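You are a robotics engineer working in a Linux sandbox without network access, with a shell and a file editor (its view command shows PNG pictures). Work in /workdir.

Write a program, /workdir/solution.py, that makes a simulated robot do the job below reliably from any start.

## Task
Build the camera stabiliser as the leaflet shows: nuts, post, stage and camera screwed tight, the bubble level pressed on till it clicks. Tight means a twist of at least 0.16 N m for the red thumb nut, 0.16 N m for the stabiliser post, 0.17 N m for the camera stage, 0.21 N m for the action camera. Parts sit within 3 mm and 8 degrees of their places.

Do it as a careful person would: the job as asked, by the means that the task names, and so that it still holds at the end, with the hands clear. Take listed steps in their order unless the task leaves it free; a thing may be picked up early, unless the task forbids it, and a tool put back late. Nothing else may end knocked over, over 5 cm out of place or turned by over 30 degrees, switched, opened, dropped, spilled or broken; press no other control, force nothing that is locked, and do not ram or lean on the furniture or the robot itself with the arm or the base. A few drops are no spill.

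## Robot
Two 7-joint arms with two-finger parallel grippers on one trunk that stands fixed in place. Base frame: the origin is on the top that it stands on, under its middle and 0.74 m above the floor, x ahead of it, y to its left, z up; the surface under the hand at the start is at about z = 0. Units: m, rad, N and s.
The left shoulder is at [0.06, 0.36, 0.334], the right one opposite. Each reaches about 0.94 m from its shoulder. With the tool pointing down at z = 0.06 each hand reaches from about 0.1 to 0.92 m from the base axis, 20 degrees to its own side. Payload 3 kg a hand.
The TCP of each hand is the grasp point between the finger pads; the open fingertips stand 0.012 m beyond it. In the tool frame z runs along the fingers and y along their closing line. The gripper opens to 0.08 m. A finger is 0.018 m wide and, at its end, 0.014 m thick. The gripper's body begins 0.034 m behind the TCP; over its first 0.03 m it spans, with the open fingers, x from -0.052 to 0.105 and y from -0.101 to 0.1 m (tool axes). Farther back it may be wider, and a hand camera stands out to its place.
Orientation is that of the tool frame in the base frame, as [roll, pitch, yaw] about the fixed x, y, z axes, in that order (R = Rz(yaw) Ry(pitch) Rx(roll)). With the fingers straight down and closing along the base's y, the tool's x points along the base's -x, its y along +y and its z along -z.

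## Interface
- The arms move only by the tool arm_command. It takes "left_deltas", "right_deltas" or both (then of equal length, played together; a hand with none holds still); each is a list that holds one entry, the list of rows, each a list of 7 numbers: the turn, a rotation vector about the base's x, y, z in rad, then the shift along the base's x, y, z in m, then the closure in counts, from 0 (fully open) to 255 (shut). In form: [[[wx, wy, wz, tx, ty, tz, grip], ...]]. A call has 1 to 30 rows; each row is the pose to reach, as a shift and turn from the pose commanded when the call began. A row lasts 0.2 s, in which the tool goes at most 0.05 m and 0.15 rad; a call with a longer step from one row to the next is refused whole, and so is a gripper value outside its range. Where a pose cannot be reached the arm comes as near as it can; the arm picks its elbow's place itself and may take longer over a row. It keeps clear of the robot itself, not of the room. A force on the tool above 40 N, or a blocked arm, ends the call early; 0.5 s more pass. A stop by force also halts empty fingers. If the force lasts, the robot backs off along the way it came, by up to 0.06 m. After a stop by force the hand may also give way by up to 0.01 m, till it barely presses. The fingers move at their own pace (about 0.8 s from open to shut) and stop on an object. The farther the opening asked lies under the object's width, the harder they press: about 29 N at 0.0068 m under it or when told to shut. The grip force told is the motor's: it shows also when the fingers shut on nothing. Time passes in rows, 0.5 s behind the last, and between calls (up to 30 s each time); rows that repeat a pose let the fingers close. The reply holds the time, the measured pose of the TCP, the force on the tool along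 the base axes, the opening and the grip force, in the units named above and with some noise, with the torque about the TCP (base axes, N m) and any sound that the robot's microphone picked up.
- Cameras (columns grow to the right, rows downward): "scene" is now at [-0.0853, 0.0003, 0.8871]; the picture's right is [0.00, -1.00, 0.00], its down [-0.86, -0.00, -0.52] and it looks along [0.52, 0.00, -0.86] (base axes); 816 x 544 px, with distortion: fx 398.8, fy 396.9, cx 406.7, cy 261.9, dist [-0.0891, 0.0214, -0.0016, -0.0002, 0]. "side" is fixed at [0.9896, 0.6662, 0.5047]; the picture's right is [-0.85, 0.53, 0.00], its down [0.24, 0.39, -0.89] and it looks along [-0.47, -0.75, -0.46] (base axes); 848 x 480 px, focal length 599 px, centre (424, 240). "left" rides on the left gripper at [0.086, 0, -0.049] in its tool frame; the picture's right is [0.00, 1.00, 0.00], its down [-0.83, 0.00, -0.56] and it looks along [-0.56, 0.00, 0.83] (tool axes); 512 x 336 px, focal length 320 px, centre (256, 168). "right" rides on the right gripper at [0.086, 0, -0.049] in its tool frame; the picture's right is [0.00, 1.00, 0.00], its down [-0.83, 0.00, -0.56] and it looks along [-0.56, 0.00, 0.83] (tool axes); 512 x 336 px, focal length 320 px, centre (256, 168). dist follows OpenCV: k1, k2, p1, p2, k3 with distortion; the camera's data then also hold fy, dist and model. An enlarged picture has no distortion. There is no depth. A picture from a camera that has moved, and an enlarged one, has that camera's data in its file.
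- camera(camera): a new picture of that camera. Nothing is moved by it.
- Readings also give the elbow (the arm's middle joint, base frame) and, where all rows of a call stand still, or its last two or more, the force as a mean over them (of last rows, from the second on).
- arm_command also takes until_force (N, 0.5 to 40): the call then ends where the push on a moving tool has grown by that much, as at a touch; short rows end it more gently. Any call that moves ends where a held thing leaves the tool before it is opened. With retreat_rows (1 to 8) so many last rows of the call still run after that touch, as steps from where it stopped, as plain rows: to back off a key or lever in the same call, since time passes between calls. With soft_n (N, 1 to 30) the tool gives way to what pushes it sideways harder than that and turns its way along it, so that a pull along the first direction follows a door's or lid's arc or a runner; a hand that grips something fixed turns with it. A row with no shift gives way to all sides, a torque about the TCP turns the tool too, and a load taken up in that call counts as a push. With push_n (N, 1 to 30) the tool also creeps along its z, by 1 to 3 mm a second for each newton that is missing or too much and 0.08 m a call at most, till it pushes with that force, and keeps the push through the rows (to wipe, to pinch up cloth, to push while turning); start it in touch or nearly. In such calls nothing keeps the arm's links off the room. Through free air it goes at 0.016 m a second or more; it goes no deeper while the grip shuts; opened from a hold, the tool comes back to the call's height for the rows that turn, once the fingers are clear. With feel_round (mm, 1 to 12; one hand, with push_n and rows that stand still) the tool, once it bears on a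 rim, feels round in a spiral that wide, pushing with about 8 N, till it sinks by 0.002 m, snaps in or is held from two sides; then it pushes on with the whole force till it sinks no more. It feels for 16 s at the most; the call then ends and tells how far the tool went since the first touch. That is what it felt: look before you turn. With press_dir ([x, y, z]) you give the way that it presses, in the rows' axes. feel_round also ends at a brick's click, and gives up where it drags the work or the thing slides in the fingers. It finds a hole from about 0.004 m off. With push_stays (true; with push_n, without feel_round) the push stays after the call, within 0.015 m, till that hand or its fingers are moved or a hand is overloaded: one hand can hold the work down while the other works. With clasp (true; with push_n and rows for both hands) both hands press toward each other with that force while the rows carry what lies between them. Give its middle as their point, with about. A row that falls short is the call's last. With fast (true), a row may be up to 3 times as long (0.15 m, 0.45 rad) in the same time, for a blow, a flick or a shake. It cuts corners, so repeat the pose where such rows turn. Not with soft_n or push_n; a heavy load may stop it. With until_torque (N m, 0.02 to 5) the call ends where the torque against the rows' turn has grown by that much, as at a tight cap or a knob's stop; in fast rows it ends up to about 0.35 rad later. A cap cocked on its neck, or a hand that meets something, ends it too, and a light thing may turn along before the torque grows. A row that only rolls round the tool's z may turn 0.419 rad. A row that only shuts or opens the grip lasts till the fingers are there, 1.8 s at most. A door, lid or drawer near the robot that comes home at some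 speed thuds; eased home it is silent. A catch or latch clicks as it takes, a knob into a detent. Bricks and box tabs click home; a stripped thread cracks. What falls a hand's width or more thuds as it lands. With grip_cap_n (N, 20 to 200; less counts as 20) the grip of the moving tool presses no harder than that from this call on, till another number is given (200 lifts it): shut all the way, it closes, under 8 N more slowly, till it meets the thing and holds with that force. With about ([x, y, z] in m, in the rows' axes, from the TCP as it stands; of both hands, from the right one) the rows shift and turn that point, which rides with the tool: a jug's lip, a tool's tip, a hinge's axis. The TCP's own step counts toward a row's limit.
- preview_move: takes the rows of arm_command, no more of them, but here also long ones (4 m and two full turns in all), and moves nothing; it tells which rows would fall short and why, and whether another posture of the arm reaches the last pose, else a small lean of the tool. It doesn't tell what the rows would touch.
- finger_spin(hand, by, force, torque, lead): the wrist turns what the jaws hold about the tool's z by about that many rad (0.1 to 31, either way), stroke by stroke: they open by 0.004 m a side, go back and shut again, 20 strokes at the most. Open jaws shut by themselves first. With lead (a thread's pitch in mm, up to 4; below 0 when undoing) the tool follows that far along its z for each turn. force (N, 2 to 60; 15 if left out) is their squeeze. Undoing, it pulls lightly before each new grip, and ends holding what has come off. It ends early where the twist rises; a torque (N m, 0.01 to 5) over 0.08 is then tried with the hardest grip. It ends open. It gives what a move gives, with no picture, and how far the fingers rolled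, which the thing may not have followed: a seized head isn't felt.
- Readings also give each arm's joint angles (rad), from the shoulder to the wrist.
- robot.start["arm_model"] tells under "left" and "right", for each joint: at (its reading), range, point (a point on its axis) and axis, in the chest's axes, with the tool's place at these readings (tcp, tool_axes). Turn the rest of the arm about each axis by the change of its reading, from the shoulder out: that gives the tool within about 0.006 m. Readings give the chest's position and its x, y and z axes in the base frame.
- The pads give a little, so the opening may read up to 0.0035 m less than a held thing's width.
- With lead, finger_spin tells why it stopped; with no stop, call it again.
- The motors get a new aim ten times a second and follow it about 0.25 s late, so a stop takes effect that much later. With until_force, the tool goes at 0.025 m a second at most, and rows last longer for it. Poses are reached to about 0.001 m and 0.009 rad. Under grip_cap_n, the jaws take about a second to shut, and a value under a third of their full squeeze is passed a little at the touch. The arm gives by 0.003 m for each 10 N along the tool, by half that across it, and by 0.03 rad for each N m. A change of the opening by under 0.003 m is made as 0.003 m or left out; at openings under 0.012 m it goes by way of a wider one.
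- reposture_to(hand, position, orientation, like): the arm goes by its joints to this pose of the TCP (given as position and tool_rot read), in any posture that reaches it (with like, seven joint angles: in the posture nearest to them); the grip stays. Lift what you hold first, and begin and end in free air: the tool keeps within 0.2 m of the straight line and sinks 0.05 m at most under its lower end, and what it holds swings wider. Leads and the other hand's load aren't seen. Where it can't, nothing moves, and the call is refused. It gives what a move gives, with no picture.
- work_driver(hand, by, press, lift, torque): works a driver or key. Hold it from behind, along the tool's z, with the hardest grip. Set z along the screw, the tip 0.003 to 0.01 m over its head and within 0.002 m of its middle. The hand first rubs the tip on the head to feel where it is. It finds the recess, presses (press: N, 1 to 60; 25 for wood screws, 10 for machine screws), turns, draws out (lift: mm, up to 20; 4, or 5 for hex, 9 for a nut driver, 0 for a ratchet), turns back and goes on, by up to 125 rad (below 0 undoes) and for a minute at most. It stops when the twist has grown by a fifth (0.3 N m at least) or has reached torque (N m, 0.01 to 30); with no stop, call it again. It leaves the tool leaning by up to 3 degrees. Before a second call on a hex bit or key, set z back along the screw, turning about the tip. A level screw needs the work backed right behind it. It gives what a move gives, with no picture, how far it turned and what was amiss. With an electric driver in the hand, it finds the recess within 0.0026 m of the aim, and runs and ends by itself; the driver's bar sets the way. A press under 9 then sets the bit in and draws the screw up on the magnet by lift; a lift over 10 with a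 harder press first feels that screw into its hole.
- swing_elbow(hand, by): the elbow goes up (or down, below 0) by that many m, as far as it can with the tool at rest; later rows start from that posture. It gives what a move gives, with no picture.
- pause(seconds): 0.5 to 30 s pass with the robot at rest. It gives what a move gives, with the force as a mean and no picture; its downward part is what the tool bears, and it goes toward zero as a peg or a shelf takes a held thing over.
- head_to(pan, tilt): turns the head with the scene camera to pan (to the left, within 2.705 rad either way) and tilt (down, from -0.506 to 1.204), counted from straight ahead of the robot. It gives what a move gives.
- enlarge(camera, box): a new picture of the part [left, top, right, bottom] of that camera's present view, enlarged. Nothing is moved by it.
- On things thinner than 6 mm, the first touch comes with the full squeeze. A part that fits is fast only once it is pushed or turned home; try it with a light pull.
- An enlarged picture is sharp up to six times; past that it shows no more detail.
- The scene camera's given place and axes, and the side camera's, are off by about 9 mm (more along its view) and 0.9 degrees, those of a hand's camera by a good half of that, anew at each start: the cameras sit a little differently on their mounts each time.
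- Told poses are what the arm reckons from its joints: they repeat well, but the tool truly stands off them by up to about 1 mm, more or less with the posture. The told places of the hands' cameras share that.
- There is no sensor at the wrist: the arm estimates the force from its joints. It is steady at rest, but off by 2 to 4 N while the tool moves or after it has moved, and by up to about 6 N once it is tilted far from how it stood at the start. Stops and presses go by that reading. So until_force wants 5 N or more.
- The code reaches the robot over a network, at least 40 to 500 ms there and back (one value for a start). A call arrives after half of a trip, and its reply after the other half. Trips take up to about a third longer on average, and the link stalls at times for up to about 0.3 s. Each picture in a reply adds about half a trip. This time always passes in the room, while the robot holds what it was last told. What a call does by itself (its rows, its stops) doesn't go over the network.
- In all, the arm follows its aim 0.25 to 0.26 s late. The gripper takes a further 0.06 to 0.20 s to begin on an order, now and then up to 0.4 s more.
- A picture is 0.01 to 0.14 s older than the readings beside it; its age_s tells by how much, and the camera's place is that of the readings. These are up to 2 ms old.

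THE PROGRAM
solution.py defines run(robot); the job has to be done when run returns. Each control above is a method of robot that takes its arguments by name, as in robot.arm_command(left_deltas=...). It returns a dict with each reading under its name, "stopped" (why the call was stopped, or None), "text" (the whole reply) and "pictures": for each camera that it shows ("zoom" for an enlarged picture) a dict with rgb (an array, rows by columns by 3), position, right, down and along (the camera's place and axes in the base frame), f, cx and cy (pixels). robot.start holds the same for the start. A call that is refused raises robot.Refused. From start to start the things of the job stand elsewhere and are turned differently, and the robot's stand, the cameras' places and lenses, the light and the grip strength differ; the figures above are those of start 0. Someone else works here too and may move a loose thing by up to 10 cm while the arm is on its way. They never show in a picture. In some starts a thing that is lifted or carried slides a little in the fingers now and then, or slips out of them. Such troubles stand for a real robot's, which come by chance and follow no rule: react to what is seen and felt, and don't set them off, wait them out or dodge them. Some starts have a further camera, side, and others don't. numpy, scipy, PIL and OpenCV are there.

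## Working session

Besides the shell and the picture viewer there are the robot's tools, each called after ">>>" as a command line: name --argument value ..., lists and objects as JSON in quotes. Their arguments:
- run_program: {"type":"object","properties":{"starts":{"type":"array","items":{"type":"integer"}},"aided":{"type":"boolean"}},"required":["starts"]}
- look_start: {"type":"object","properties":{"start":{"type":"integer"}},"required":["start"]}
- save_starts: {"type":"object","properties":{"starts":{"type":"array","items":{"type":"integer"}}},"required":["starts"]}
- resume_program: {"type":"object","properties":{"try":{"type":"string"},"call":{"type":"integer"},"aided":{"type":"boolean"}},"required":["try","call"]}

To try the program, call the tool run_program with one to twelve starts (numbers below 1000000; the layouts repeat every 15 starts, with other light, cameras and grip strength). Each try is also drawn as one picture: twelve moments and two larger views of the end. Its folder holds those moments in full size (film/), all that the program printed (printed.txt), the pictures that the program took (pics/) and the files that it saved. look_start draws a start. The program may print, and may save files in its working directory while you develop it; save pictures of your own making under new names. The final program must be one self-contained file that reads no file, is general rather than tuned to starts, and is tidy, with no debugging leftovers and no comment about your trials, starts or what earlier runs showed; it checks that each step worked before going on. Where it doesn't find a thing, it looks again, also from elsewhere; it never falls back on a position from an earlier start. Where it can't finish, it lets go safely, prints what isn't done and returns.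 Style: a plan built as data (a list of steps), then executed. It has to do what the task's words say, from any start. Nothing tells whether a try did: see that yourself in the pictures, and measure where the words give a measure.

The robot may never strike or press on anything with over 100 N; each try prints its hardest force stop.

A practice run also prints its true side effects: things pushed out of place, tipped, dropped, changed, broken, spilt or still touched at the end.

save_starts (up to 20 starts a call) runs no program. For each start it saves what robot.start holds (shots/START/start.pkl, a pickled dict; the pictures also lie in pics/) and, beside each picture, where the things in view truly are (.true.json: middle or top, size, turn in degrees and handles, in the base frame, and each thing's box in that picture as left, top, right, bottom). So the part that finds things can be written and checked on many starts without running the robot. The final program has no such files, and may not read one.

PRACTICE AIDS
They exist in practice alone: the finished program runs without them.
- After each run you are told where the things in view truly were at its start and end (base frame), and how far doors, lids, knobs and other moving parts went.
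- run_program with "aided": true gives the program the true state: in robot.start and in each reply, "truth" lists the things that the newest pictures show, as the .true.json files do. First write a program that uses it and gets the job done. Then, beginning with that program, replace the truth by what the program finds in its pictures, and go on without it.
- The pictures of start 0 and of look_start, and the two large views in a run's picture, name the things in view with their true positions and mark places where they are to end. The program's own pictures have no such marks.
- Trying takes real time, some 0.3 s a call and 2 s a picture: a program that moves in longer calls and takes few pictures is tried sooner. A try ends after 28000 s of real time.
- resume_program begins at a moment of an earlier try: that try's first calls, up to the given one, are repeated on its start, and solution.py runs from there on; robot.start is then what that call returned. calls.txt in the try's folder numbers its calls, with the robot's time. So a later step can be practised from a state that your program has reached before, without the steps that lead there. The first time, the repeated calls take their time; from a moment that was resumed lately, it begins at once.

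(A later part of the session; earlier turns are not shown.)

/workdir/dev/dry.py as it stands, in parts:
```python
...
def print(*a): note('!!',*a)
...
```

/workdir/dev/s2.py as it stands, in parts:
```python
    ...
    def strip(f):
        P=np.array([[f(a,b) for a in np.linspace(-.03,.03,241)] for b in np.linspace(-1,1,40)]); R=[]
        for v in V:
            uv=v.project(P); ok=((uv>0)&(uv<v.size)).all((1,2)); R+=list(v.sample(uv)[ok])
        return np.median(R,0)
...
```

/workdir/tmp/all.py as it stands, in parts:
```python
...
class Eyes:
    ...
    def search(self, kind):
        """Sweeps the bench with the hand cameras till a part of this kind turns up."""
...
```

View /workdir/tmp/m.png

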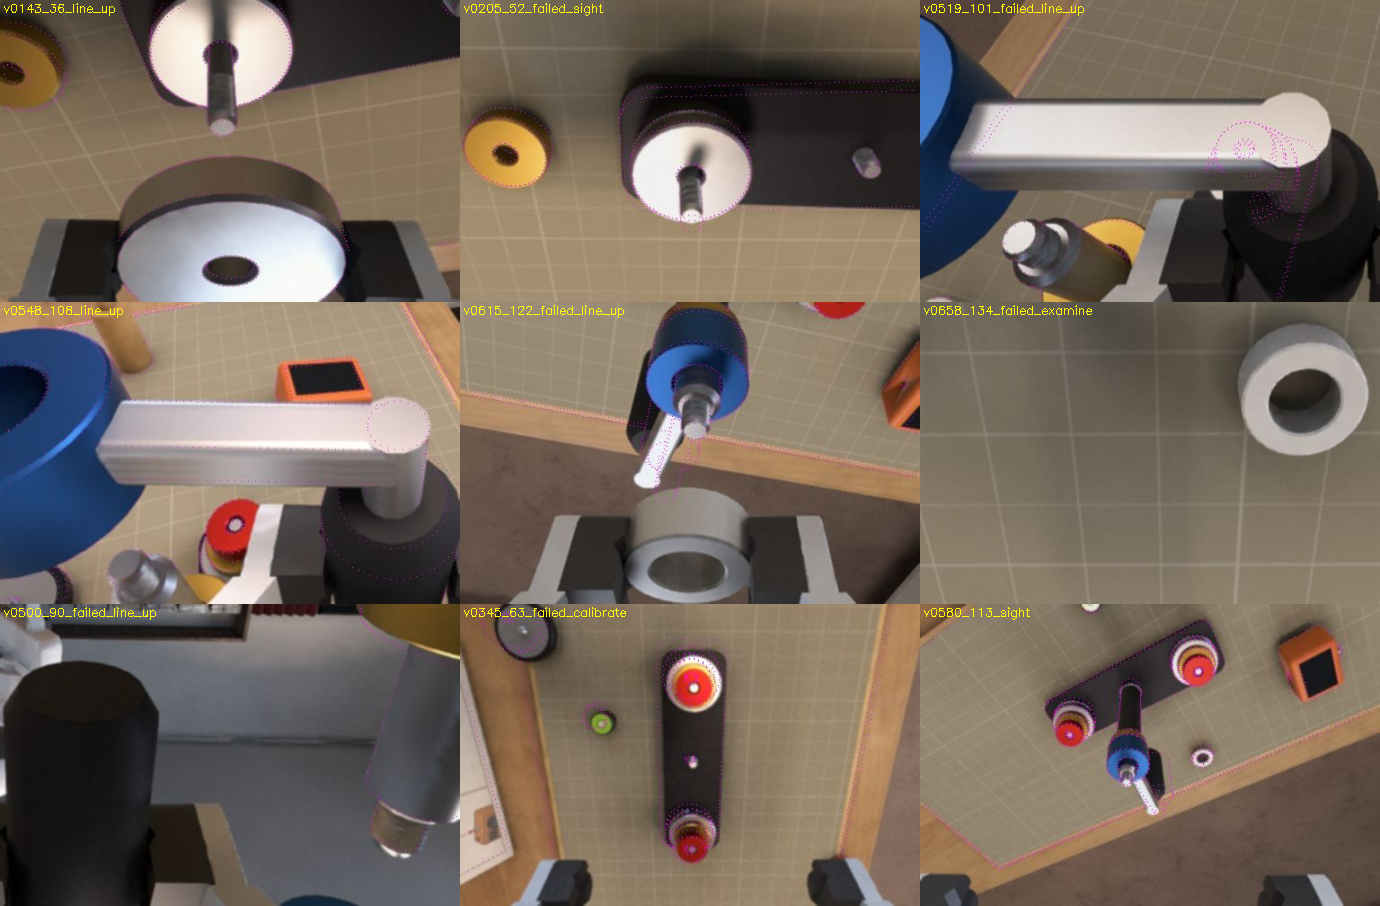

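```bash
cd /workdir; cat > dev/bias.py <<'E'
import re,sys,numpy as np
np.set_printoptions(precision=1,suppress=True)
V=lambda s:np.array(s.split(),float)
for d in sys.argv[1:]:
    print(d); pr=None; out={}
    for l in open(d+'/log.txt'):
        m=re.search(r'> grip (\w+) (.*)',l)
        if m: side,name=m[1][0],m[2].split()[0:2]
        if ' mount [' in l: print('  ',l[13:70].strip())
        m=re.search(r'grasp .* load \[(.*?)\]',l)
        if m: pr=V(m[1])
        m=re.search(r' tip .* load \[(.*?)\]',l)
        if m and pr is not None: out.setdefault((side,' '.join(name)),[]).append(V(m[1])-pr); pr=None
    for k,v in out.items(): print('  ',*k,*v[:5])
E
python dev/bias.py runs/018_start* runs/016_start17
```

```text
runs/018_start15
   mount [-5.9 -2.1 -3.7] [-0.2 -0.3 -0.1] [148.7 129.6 1
   mount [3.2 8.7 2.6] [-0.4  0.3  0.2] [133.  119.5  93.
   r large counterweight [ 1.  -0.3 -2. ] [ 1.  -0.3 -1.9] [ 2.  -0.3 -2. ] [ 1.2 -0.3 -2.2]
   l large counterweight [-0.8  1.  -1. ]
runs/018_start17
   mount [-2.1  2.6 -4.2] [ 0.3 -0.7  0.6] [150.9 134.5 1
   mount [6.2 2.1 0.1] [-0.  -0.6 -0.1] [143.6 130.  108.
   r large counterweight [ 2.3  0.4 -2.5] [ 2.2  0.3 -2.5] [ 1.1  0.4 -2.5] [ 0.6  0.3 -2.7] [ 0.   0.3 -3.7]
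   r small counterweight [ 2.3  0.3 -2.5]
   l small counterweight [-0.8 -0.5 -1.3]
   r red thumb [ 3.6  0.3 -3.1] [ 2.1  0.3 -2.9]
   l stabiliser post [ 1.3 -1.4 -1.9]
   l bearing ring [-0.7 -0.6 -1.6]
   r gimbal handle [ 2.2  0.3 -2.5]
   l top collar [-0.3 -0.6 -1.6] [ 0.6 -0.5 -1.6] [ 1.2 -0.5 -1.7]
runs/018_start25
   mount [-2.7 -0.1  2.3] [-0.5  0.2 -0.2] [128.7 117.4
   mount [-4.3  2.6 -1. ] [ 0.2  0.4 -0.6] [150.8 135.7 11
   r large counterweight [ 0.3 -0.3 -0.9] [ 0.9 -0.2 -1. ] [-0.3 -0.3 -1.2] [ 1.  -0.2 -0.9]
   r small counterweight [-0.1 -0.3 -1. ] [ 0.4 -0.3 -1.1]
   r red thumb [ 1.1 -0.2 -1.5] [ 0.9 -0.2 -1.6]
   l stabiliser post [ 1.9  0.8 -1.4]
   l bearing ring [ 0.7  0.7 -1.4]
runs/018_start28
   mount [ 0.6 -2.2 -1. ] [-0.  -0.4  0.3] [112.9 101.9
   r large counterweight [ 1.   0.  -1.6] [ 0.2  0.  -1.4] [ 0.7 -0.  -1.6] [ 1.  -0.1 -1.5]
   r small counterweight [ 0.4 -0.  -1.2] [ 0.3  0.  -1.5]
   r red thumb [ 1.5  0.  -2.2] [ 1.6  0.  -2. ]
runs/016_start17
   mount [-1.8  2.3 -4.1] [ 0.3 -0.7  0.6] [151.6 134.1 1
   mount [5.4 1.9 0.1] [-0.1 -0.4 -0. ] [150.8 137.1 114.
   r large counterweight [ 0.7  0.5 -2.2] [ 0.3  0.5 -2.3] [ 2.   0.5 -2.2] [ 1.7  0.4 -3.4]
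   r small counterweight [ 1.7  0.4 -2. ]
   l small counterweight [ 0.8 -1.1 -1.3]
   r red thumb [ 2.1  0.5 -2. ]
```

```bash
cd /workdir; L=runs/018_start17/log.txt; sed -n '/STEP 9 /,/STEP 14 /p' $L | grep -v "^ *[0-9]* *[0-9.]* *\(mat\|leaflet\|wooden\|large\|small\|red\|action\|camera\|bubble\|top\|bearing\|stabiliser\|gimbal\) " | grep "STEP\|height\|felt\|torque\|_force\|round\|grasp\|tip \|FAILED" | sed 's/ F \[/ F[/; s/ el .* q / /; s/; the commanded.*//; s/stopped in row/STOP/' | cut -c7-215 | head -64
```

```text
 765.4  === STEP 9 make room round the foot wall 1876
 770.5  === STEP 10 screw on the post wall 1883
 788.7    . l  n5 g165 _force=8 p [411.4 198.6 158.4] yaw -91.0 tilt 0.2 F[-0.7, 0.4, 0.0] T [-0.15, -0.18, 0.06] gap 28.3 gf 0  
 789.8    grasp [410.5 198.9 158. ] yaw 88.8 tilt 180.0 gap 28 margin 18 cost 0.00 load [  1.1  -0.  146.1] yaw 90.2 tilt 179.8
 800.4    tip [496.2   0.8  35.5] home [496.5   2.8 168.2] yaw -111.7 tilt 179.6 load [  2.4  -1.4 144.2] yaw 90.2 tilt 179.6 foot [496.2   1.   12. ] yaw 89.3 tilt 0.0
 803.9   . l  n3 g255 _force=8 p [496.8   3.  175.4] yaw 68.3 tilt 0.4 F[-1.9, -0.1, 1.6] T [0.19, -0.41, 0.04] gap 14.0 gf 44  STOP 3: F was asked
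 811.3   . l  n30 g255 torque=0.22 p [495.9   0.9 174.3] yaw -169.7 tilt 0.5 F[-0.2, 1.8, 1.9] T [0.11, -0.18, 0.11] gap 14.0 gf 44 [ 0.   0.3  0.6  2.2 -0.3  0.7 -2.1] 
 813.8   . l  n9 g255 torque=0.22 p [496.3   2.5 174. ] yaw 119.1 tilt 0.3 F[2.4, 1.6, -2.7] T [0.24, -0.06, -0.02] gap 14.0 gf 44 [-0.2  0.4  0.9  2.1 -0.4  0.8 -3.2] 
 823.5   . l  n13 g255 torque=0.22 p [497.4   0.8 173.6] yaw 118.3 tilt 0.2 F[1.5, 0.7, -0.9] T [0.13, -0.14, -0.1] gap 14.0 gf 44 [-0.1  0.4  0.8  2.1 -0.4  0.8 -3.2] 
 835.2   . l  n13 g255 torque=0.22 p [497.3   0.8 172.5] yaw 118.5 tilt 0.1 F[1.3, -1.0, -0.3] T [0.15, -0.18, 0.08] gap 13.9 gf 45 [-0.1  0.4  0.8  2.1 -0.4  0.8 -3.2] 
 843.1   . l  n13 g255 torque=0.22 p [497.2   1.  172.4] yaw 4.0 tilt 0.1 F[0.1, 0.9, 2.6] T [-0.06, -0.18, 0.04] gap 13.9 gf 44 [ 0.5  0.3  0.2  2.2 -0.1  0.7  0.8] STOP 3: T; 
 844.6   . l  n4 g255 torque=0.22 p [497.2   1.1 172.3] yaw -18.8 tilt 0.1 F[-0.1, -0.3, -0.6] T [0.19, -0.11, 0.11] gap 13.9 gf 44  
 860.1   . l  n30 g255 torque=0.22 p [496.4   1.  171.1] yaw -138.1 tilt 0.2 F[1.4, -1.4, 2.0] T [0.14, -0.04, 0.09] gap 14.0 gf 44 [ 0.1  0.3  0.6  2.2 -0.3  0.7 -1.5] 
 863.8   . l  n15 g255 torque=0.22 p [496.3   1.4 170.7] yaw 118.9 tilt 0.1 F[0.8, -2.0, 0.9] T [0.09, 0.07, 0.07] gap 14.0 gf 44 [-0.1  0.4  0.8  2.1 -0.4  0.8 -3.2] 
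 876.5   . l  n30 g255 torque=0.22 p [496.7   0.7 170.4] yaw -107.1 tilt 0.1 F[1.4, 0.7, 1.0] T [-0.14, 0.03, -0.27] gap 14.0 gf 44 [ 0.2  0.3  0.5  2.2 -0.2  0.7 -1. ] STOP 24: T; 
 877.5   . l  n4 g255 torque=0.22 p [496.8   1.  170.4] yaw -108.7 tilt 0.1 F[1.0, 0.9, -0.3] T [0.04, -0.14, -0.36] gap 14.0 gf 44  STOP 2: T; 
 877.5   felt True
 883.8   height 0.6 stabiliser post [496.9   0.1  24.6] yaw 88.7 tilt 0.0 s0.55 | err [-0.1 -0.9  0.1] true yaw -108.0 tilt 0 foot stabiliser foot [496.9  -0.1  12. ] yaw 88.7 tilt 0.0 s0.00 | err [-0.1 -1.1 -
 883.8  === STEP 11 put on the bearing ring wall 2169
 896.7    . l  n5 g114 _force=8 p [521.  340.1  26.2] yaw 90.2 tilt 0.1 F[0.3, 0.3, 1.7] T [-0.05, -0.19, -0.02] gap 44.0 gf 0  
 898.0    grasp [521.3 340.1  25.5] yaw -89.7 tilt 180.0 gap 44 margin 18 cost 0.29 load [-0.8  0.  14. ] yaw -90.1 tilt 179.9
 903.8    tip [497.5   0.4 189.1] home [495.9   0.5 152.4] yaw -166.3 tilt 179.7 load [-1.5 -0.6 12.4] yaw -90.1 tilt 179.7 foot [497.5   0.4  12. ] yaw 88.8 tilt 0.0
 909.8   . l  n10 g255 _force=8 p [495.8   0.2 158. ] yaw 13.8 tilt 0.4 F[0.9, -0.7, 0.7] T [0.15, -0.04, 0.13] gap 28.1 gf 44 [ 0.5  0.3  0.2  2.2 -0.1  0.7  1. ] 
 913.7   height 0.7 bearing ring [496.9  -0.  140.7] yaw 88.7 tilt 0.0 s0.69 | err [-0.1 -0.   1.7] true yaw -87.0 tilt 0 foot stabiliser foot [496.9   0.1  12. ] yaw 88.7 tilt 0.0 s0.00 | err [-0.1 -0.9 -0.1]
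 913.7  === STEP 12 put on the handle wall 2219
 936.3    . l  n5 g151 _force=8 p [316.9 241.5  23.1] yaw -122.8 tilt 20.1 F[-2.1, 0.9, 1.9] T [0.12, -0.2, 0.2] gap 32.2 gf 0  
 937.7    grasp [317.6 241.1  22.2] yaw 57.1 tilt 159.7 gap 32 margin 18 cost 0.73 load [ 23.5 -56.    2.1] yaw -0.3 tilt 110.2
 946.7    FAILED the work is not where it was
 946.7   FAILED the work is not where it was
 962.4    . l  n4 g255 _force=8 p [ 404.5 -251.2   36.9] yaw 132.9 tilt 20.4 F[0.0, -0.3, 1.8] T [0.09, -0.25, 0.06] gap 23.4 gf 44  
 973.5  === STEP 12 put on the handle wall 2304
 990.7    . r  n5 g132 _force=8 p [ 402.7 -246.8   29.2] yaw 133.6 tilt 11.0 F[0.0, -0.4, -0.5] T [0.09, -0.07, -0.22] gap 38.3 gf 0  
 992.0    grasp [ 402.7 -247.5   29.3] yaw -46.9 tilt 169.0 gap 38 margin 18 cost 0.33 load [ 24.7 -56.    0.4] yaw -0.4 tilt 99.4
1003.4    tip [495.7   0.8 189. ] home [548.4 -17.5 121.2] yaw 74.1 tilt 99.8 load [ 26.9 -55.7  -2.1] yaw 6.8 tilt 99.8 foot [495.6   1.   12. ] yaw 88.1 tilt 0.0
1006.8   . r  n9 g255 _force=8 p [548.7 -17.5 153.9] yaw -104.4 tilt 79.9 F[6.3, 0.7, -0.5] T [-0.05, 0.1, 0.51] gap 23.8 gf 44 [ 0.5  0.4 -0.1  2.3  2.2  1.2  0.4] STOP 4: F was asked
1008.3    tip [495.7   0.7 189. ] home [548.7 -16.5 121. ] yaw 81.5 tilt 99.2 load [ 28.2 -55.1  -3. ] yaw 5.1 tilt 99.2 foot [495.6   1.   12. ] yaw 88.2 tilt 0.0
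1013.2   . r  n9 g255 _force=8 p [548.4 -16.2 154.5] yaw -99.4 tilt 80.7 F[6.1, 0.9, -1.2] T [0.18, 0.07, 0.43] gap 23.8 gf 44 [ 0.5  0.4 -0.1  2.3  2.2  1.2  0.3] STOP 4: F was asked
1020.0   . r  n3 g255 push_n=8 _round=4 p [548.6 -18.4 119.9] yaw -116.8 tilt 80.7 F[5.3, 0.5, 1.2] T [0.01, -0.05, 0.52] gap 23.8 gf 44  the right tool went since the first touch: [-0.0001, -0.0026, -0.0339] 
1020.9   . r  n1 g255 _force=8 p [548.5 -18.6 120.7] yaw -116.1 tilt 80.5 F[6.2, 0.5, -1.2] T [0.02, -0.08, 0.51] gap 23.8 gf 44  
1027.0   height 3.6 gimbal handle [497.4   2.2 151.6] yaw 75.6 tilt 0.0 s0.37 | err [1.6 1.8 4.6] true yaw 74.0 tilt 3 foot stabiliser foot [497.5   2.   12. ] yaw 88.5 tilt 0.0 s0.00 | err [ 0.5  1.  -0.1] tr
1036.8    . r  n5 g108 _force=8 p [495.7   1.1 167.3] yaw -0.6 tilt 0.2 F[-0.6, 0.2, 0.9] T [0.05, -0.09, -0.15] gap 46.0 gf 0  
1038.3    grasp [497.4   2.2 167.6] yaw -179.4 tilt 180.0 gap 46 margin 10 cost 0.49 load [-0.   0.  15.6] yaw 105.1 tilt 179.8
1039.5  . r  n2 g255 _force=16 p [496.1   1.1 166.8] yaw -0.7 tilt 0.4 F[-3.1, -1.9, 7.3] T [-0.01, -0.15, -0.13] gap 30.0 gf 43  
1044.2   height 0.7 gimbal handle [497.8   2.  148.7] yaw 74.3 tilt 0.0 s0.37 | err [2.8 2.  1.7] true yaw 72.0 tilt 3 foot stabiliser foot [497.3   1.3  12. ] yaw 88.9 tilt 0.0 s0.00 | err [ 0.3  0.3 -0.1] tr
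1044.2  === STEP 13 point the handle ahead wall 2437
1060.6    . l  n5 g108 _force=8 p [498.4   1.1 164.4] yaw -3.1 tilt 0.1 F[1.5, -2.0, 1.8] T [0.25, 0.08, 0.03] gap 46.4 gf 0  
1061.8    grasp [497.3   1.3 164. ] yaw 179.3 tilt 180.0 gap 46 margin 10 cost 0.49 load [-0.1  0.  16.6] yaw 105.0 tilt 179.9
1063.0  . l  n2 g255 torque=0.3 p [498.6   1.  164.7] yaw 11.3 tilt 0.2 F[1.3, 0.1, 1.0] T [-0.02, -0.11, 0.21] gap 30.1 gf 44  
1067.6   height 2.7 gimbal handle [496.7   1.  150.7] yaw 87.6 tilt 0.0 s0.30 | err [1.7 2.9 4.7] true yaw 82.0 tilt 4 foot stabiliser foot [496.7   0.7  12. ] yaw 88.4 tilt 0.0 s0.00 | err [-0.3 -0.3 -0.1] tr
1067.6  === STEP 14 put on the collar wall 2472
```

```bash
cd /workdir; wc -l src/*.py; cat src/a_geometry.py src/b_parts.py
```

```text
  218 src/a_geometry.py
  162 src/b_parts.py
  379 src/c_vision.py
  277 src/d_arm.py
   97 src/e_grasps.py
  690 src/f_job.py
 1823 total
"""Builds the camera stabiliser from the loose parts on the bench.

The head camera finds the parts, the hand cameras measure them against edge models, and every
move is first played through on a model of the arm and the bench. PLAN lists the steps.
Lengths are in metres, except in the drawings of the parts, which are in millimetres.
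"""
from collections import Counter
from contextlib import contextmanager
from copy import copy
from dataclasses import dataclass
from functools import cached_property, lru_cache
from itertools import product, takewhile

import cv2
import numpy as np
from scipy.spatial.transform import Rotation

MM = 0.001
DEG = np.pi / 180
X, Y, Z = np.eye(3)


class Failed(Exception):
    """A step did not work."""


class OutOfReach(Failed):
    """An arm has no free way to where it should go."""


# ---------------------------------------------------------------------------- geometry

def norm(v):
    return np.sqrt((v * v).sum(-1))


def unit(v):
    return v / np.maximum(norm(v), 1e-12)[..., None]


def turn(vector):
    return cv2.Rodrigues(np.asarray(vector, float))[0]


def turn_vector(R):
    return Rotation.from_matrix(R).as_rotvec()


def angle_between(a, b):
    return np.arccos(np.clip(a @ b, -1, 1))


def wrapped(angle, period=2 * np.pi):
    return (angle + period / 2) % period - period / 2


def swing(a, b):
    """The shortest turn that takes direction a to direction b, as a vector."""
    axis = np.cross(a, b)
    return angle_between(a, b) * (unit(axis) if norm(axis) > 1e-9 else X)


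class Pose:
    def __init__(self, p=(0, 0, 0), R=np.eye(3)):
        self.p, self.R = np.array(p, float), np.array(R, float)

    def __call__(self, points):
        return np.asarray(points) @ self.R.T + self.p

    def __matmul__(self, other):
        return Pose(self(other.p), self.R @ other.R)

    def local(self, points):
        return (points - self.p) @ self.R

    def inverse(self):
        return Pose(-self.p @ self.R, self.R.T)

    def shifted(self, by):
        return Pose(self.p + by, self.R)

    def turned(self, vector, about=None):
        about = self.p if about is None else about
        R = turn(vector)
        return Pose(about + R @ (self.p - about), R @ self.R)

    @property
    def axis(self):
        return self.R[:, 2]

    @property
    def yaw(self):
        return np.arctan2(self.R[1, 0], self.R[0, 0])

    @property
    def tilt(self):
        return angle_between(self.axis, Z)


def upright(p, yaw=0.0):
    return Pose(p, turn(Z * yaw))


class Solid:
    """A prism along z with rounded corners, and perhaps a bore and chamfers."""

    def __init__(self, colour, half, z, corner=0.3, bore=0, chamfer=0, at=(0, 0, 0), R=np.eye(3),
                 rims=(True, True)):
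        self.colour, self.rims = colour, rims
        self.half = np.array([*half, (z[1] - z[0]) / 2]) * MM
        self.corner, self.bore, self.chamfer = corner * MM, bore * MM, chamfer * MM
        self.pose = Pose(np.array(at) * MM, R) @ Pose(Z * (z[0] + z[1]) / 2 * MM)
        self.radius = np.hypot(norm(self.half[:2] - self.corner) + self.corner, self.half[2])

    def distance(self, points):
        Q = np.abs(self.pose.local(points))
        u, v = Q[..., 0] - self.half[0] + self.corner, Q[..., 1] - self.half[1] + self.corner
        side = np.hypot(np.maximum(u, 0), np.maximum(v, 0)) + np.minimum(np.maximum(u, v), 0) - self.corner
        if self.bore:
            side = np.maximum(side, self.bore - np.hypot(Q[..., 0], Q[..., 1]))
        end = Q[..., 2] - self.half[2]
        plain = np.hypot(np.maximum(side, 0), np.maximum(end, 0)) + np.minimum(np.maximum(side, end), 0)
        return np.maximum(plain, (side + end + self.chamfer) * 0.707)

    def blocks(self, points, eye):
        """Which points this solid hides from the eye."""
        start = self.pose.local(points)
        ray = self.pose.local(eye) - start + 1e-12
        a, b = (-self.half - start) / ray, (self.half - start) / ray
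        near, far = np.maximum(np.minimum(a, b).max(1), 0), np.minimum(np.maximum(a, b).min(1), 1)
        hit = far > near
        if hit.any():
            t = near[hit, None] + (far - near)[hit, None] * np.linspace(0.02, 0.98, 12)
            samples = points[hit, None] + t[..., None] * (eye - points[hit])[:, None]
            hit[hit] = (self.distance(samples) < -0.1 * MM).any(1)
        return hit

    def ring(self, core, radius, z, step):
        """Points and tangents round a rectangle grown by a radius."""
        angles = np.concatenate([(k + np.linspace(0, 1, 16)) * np.pi / 2 for k in range(5)])
        signs = np.repeat([(1, 1), (-1, 1), (-1, -1), (1, -1), (1, 1)], 16, axis=0)
        line = (signs * core + radius * np.c_[np.cos(angles), np.sin(angles)])[:65]
        along = np.r_[0, np.cumsum(norm(np.diff(line, axis=0)))]
        count = max(8, int(along[-1] / step))
        t = (np.arange(count) + 0.5) / count * along[-1]
        here, ahead = (np.c_[np.interp(s, along, line[:, 0]), np.interp(s, along, line[:, 1]), z + 0 * t]
                       for s in (t - 1e-5, t + 1e-5))
        return here, unit(ahead - here)

    def creases(self, step):
        core, c = self.half[:2] - self.corner, self.chamfer
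        for sign, shown in zip((-1, 1), self.rims):
            for inset, drop in {(c, 0), (0, c)} if shown else ():
                z = sign * (self.half[2] - drop)
                yield self.ring(core, self.corner - inset, z, step)
                if self.bore:
                    yield self.ring(np.zeros(2), self.bore + inset, z, step)

    def grazed(self, eye, axis, length, step):
        """The lines along one axis where sight from the eye grazes the rounded corners."""
        i, j = (axis + 1) % 3, (axis + 2) % 3
        count = max(2, int(2 * length / step))
        core = self.half - self.corner
        for a, b in product((1, -1), repeat=2):
            centre = np.array([a * core[i], b * core[j]])
            away = eye[[i, j]] - centre
            for sign in (1, -1):
                angle = np.arctan2(away[1], away[0]) + sign * np.arccos(min(1, self.corner / norm(away)))
                out = np.array([np.cos(angle), np.sin(angle)])
                if min(out * (a, b)) >= 0:
                    points = np.zeros((count, 3))
                    points[:, axis] = ((np.arange(count) + 0.5) / count * 2 - 1) * length
                    points[:, [i, j]] = centre + self.corner * out
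                    yield points, np.tile(np.eye(3)[axis], (count, 1))

    def silhouettes(self, eye, step):
        return self.grazed(eye, 2, self.half[2] - self.chamfer, step)

    @lru_cache(maxsize=None)
    def fixed_lines(self, step):
        return list(self.creases(step))

    def lines(self, eye, step):
        """Points and tangents of all edges that may show from the eye."""
        found = [*self.fixed_lines(step), *self.silhouettes(self.pose.local(eye), step)]
        return [(self.pose(points), tangents @ self.pose.R.T) for points, tangents in found]

    @lru_cache(maxsize=None)
    def skin(self, step):
        """Points spread over the surface, and their normals."""
        axes = [np.linspace(-h, h, int(2 * h / step) + 3) for h in self.half]
        points = np.array(list(product(*axes)))
        points = self.pose(points[(np.abs(points) > self.half - 1e-9).any(1)] * 1.01)
        for _ in range(3):
            depth = self.distance(points)
            normals = unit(np.column_stack([self.distance(points + 1e-6 * e) - depth for e in np.eye(3)]))
            points = points - depth[:, None] * normals
        return points, normals


class Pillow(Solid):
    """A box that is rounded on all its edges."""

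    def distance(self, points):
        Q = np.abs(self.pose.local(points)) - self.half + self.corner
        return norm(np.maximum(Q, 0)) + np.minimum(Q.max(-1), 0) - self.corner

    def creases(self, step):
        return ()

    def silhouettes(self, eye, step):
        return [line for k in range(3) for line in self.grazed(eye, k, self.half[k] - self.corner, step)]


def tube(colour, radius, z, **details):
    return Solid(colour, (radius, radius), z, corner=radius, **details)


# ---------------------------------------------------------------------------- the things

@dataclass(eq=False)
class Grip:
    """Where a part can be pinched, in its own frame. Round parts need no closing axis."""
    at: tuple
    width: float
    axis: np.ndarray = None
    tilt: tuple = (0, 1)      # tilts of the tool against the part's axis at which it can be mounted
    floor: float = 1.2        # how far over the part's base the fingertips stay


@dataclass(eq=False)
class Kind:
    """A sort of thing. It is spotted by the colour of its first solid."""
    name: str
    solids: list
    rests: tuple = (Z,)       # its directions that can point up where it lies
    grips: tuple = ()
    count: int = 1
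    round: bool = True
    reversible: bool = False
    ready: tuple = (Z,)       # those rests from which it can be taken and mounted
    steady: float = 30        # degrees from which it falls back onto its base

    def __post_init__(self):
        self.hull = np.vstack([s.skin(max(s.radius / 4, 3 * MM))[0] for s in self.solids])
        self.centre = (self.hull.min(0) + self.hull.max(0)) / 2
        self.radius = norm(self.hull - self.centre).max()
        self.height = self.hull[:, 2].max()


def washer(name, colour, radius, height, bore, chamfer, count, rests=(Z,)):
    return Kind(name, [tube(colour, radius, (0, height), bore=bore, chamfer=chamfer)], rests,
                [Grip((0, 0, height / 2), 2 * radius)], count, reversible=True, ready=(Z, -Z))


TOP, BOTTOM, NEITHER = (False, True), (True, False), (False, False)
FACING_FRONT = turn(X * 90 * DEG)

LARGE = washer("large counterweight", "steel", 23, 10, 4.6, 1, 4, (Z, X))
SMALL = washer("small counterweight", "brass", 18, 9, 4.6, 1, 2, (Z, X))
RING = washer("bearing ring", "brass", 15, 8, 7.5, 0.5, 1, (Z, X))
COLLAR = washer("top collar", "steel", 13, 11, 7.5, 0.5, 1, (Z, X))
NUT = Kind("red thumb nut", [
    tube("red", 14, (4, 14), bore=4.25, chamfer=0.6),
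    tube("red", 9, (0, 4.6), bore=4.25, chamfer=0.5, rims=BOTTOM),
], (Z, X, -Z), [Grip((0, 0, 9), 28, floor=3.5)], count=2)
LEVEL = Kind("bubble level", [
    tube("dark", 11, (0, 14), chamfer=1),
    tube("green", 9, (13, 14.3), rims=TOP),
], (Z, X, -Z), [Grip((0, 0, 7), 22, floor=3)])
STAGE = Kind("camera stage", [
    tube("dark", 24, (12, 22), chamfer=1),
    tube("dark", 13.75, (0, 12.5), rims=BOTTOM),
    tube("steel", 20, (21, 22.3), rims=TOP),
    tube("steel", 3.1, (22, 28), chamfer=0.8),
], (Z, X, unit(X - 0.85 * Z), unit(X + 0.85 * Z), unit(0.3 * X - Z)), [Grip((0, 0, 17), 48)], steady=25)
POST = Kind("stabiliser post", [
    tube("dark", 10.25, (13.5, 109.5), rims=NEITHER),
    tube("steel", 11, (0, 14)),
    tube("steel", 11, (109, 116), chamfer=0.5),
    tube("steel", 7, (115, 155.5), chamfer=1.75, rims=TOP),
    tube("steel", 3.9, (154, 165), chamfer=1, rims=TOP),
], (Z, X), [Grip((0, 0, 146), 14), Grip((0, 0, 85), 20.5, tilt=None)], steady=3)
CAMERA = Kind("action camera", [
    Pillow("orange", (30, 17), (0, 44), corner=5.25),
    tube("steel", 3.9, (43, 50.5), chamfer=0.6, rims=TOP),
    Solid("dark", (24, 15), (0, 1.4), at=(0, 17.4, 22), R=FACING_FRONT, rims=BOTTOM),
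    tube("dark", 11, (-1, 7), chamfer=1, at=(10, -17, 22), R=FACING_FRONT, rims=TOP),
    tube("dark", 3.3, (-0.2, 1), rims=BOTTOM),
], (Z, Y, -Y, X, -X, -Z), [Grip((0, 0, 30), 60, X), Grip((-14, 0, 24), 34.5, Y, None)],
    round=False, steady=11)
HANDLE = Kind("gimbal handle", [
    tube("blue", 16, (0, 20), bore=7.5, chamfer=0.6),
    Solid("steel", (4, 20.5), (8, 16), at=(0, -35.5, 0)),
    tube("steel", 4.25, (-3, 16.5), at=(0, -56, 0), rims=TOP),
    tube("dark", 12.25, (-60, -2), chamfer=3.25, at=(0, -56, 0)),
], (Z, X, -X, unit(Y - Z)), [Grip((0, 0, 13), 32), Grip((0, -56, -25), 24.5, Y, (55, 96)),
                             Grip((0, -33, 12), 8, Z, None)], round=False, ready=(X, -X), steady=15)
STUD_SPACING = 72
FOOT = Kind("stabiliser foot", [
    Solid("dark", (100, 29), (3, 11.7), corner=12.5),
    Solid("dark", (85, 20), (0, 4), corner=6, rims=NEITHER),
    tube("steel", 3.9, (11, 23.5), chamfer=1.2, rims=TOP),
    *[solid for x in (-STUD_SPACING, STUD_SPACING) for solid in (
        tube("dark", 3.7, (11, 36), at=(x, 0, 0), rims=NEITHER),
        tube("steel", 3.9, (35, 53.8), chamfer=1.2, at=(x, 0, 0), rims=TOP))],
], round=False)
PEG = Kind("wooden peg", [tube("wood", 14, (0, 62)), tube("wood", 7, (61, 78), chamfer=1, rims=TOP)])
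PIN = Kind("pin that the post stood on", [tube("steel", 4, (0, 12))])
MAT = Kind("mat", [
    Solid("mat", (345, 155), (10, 12), rims=TOP),
    Solid("wood", (350, 160), (0, 11)),
], round=False)
LEAFLET = Kind("leaflet", [
    Solid("paper", (210, 152), (-3, 0), at=(0, 76, 133), R=turn(X * 60 * DEG), rims=TOP),
], round=False)
FINGER = Kind("finger", [
    Solid("dark", (9.7, 8), (-8, 12.7), at=(0, 7.5, 0)),
    Solid("dark", (11, 13), (-34, -8), at=(0, 12.5, 0)),
], round=False)
PARTS = (POST, CAMERA, HANDLE, STAGE, LARGE, SMALL, NUT, RING, COLLAR, LEVEL)
MAT_HEIGHT = 12 * MM


class Thing:
    def __init__(self, kind, pose, score=0.0):
        self.kind, self.pose, self.score = kind, pose, score

    @property
    def centre(self):
        return self.pose(self.kind.centre)

    @property
    def hull(self):
        return self.pose(self.kind.hull)

    @property
    def top(self):
        return self.pose.p[2] + (self.kind.hull @ self.pose.R[2]).max()

    def moved(self, motion):
        return Thing(self.kind, motion @ self.pose, self.score)

    def distance(self, points):
        points = self.pose.local(points)
        return np.min([s.distance(points) for s in self.kind.solids], axis=0)

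    def blocks(self, points, eye):
        middle = points.mean(0)
        sight, off = eye - middle, self.centre - middle
        miss = norm(off - sight * np.clip(off @ sight / (sight @ sight), 0, 1))
        if miss > self.kind.radius + norm(points - middle).max():
            return np.zeros(len(points), bool)
        points, eye = self.pose.local(points), self.pose.local(eye)
        return np.any([s.blocks(points, eye) for s in self.kind.solids], axis=0)

    def outline(self, eye, step):
        """Points and tangents of the edges that the thing itself leaves in sight."""
        lines = [line for s in self.kind.solids for line in s.lines(self.pose.local(eye), step)]
        points, tangents = self.pose(np.vstack([p for p, _ in lines])), np.vstack([t for _, t in lines])
        seen = ~self.blocks(points, eye)
        return points[seen], tangents[seen] @ self.pose.R.T

    def face(self, eye):
        """Points on the surface that is turned to the eye, and the index of their colour."""
        points, colours = [], []
        for solid in self.kind.solids:
            skin, normals = solid.skin(max(self.kind.radius / 6, 3 * MM))
            facing = (normals * unit(self.pose.local(eye) - skin)).sum(1) > 0.3
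            points.append(self.pose(skin[facing] - normals[facing] * 0.05 * MM))
            colours += [list(COLOURS).index(solid.colour)] * facing.sum()
        points = np.vstack(points)
        seen = ~self.blocks(points, eye)
        return points[seen], np.array(colours, int)[seen]


def hidden(points, eye, things):
    return np.any([np.zeros(len(points), bool)] + [t.blocks(points, eye) for t in things if len(points)], axis=0)
```

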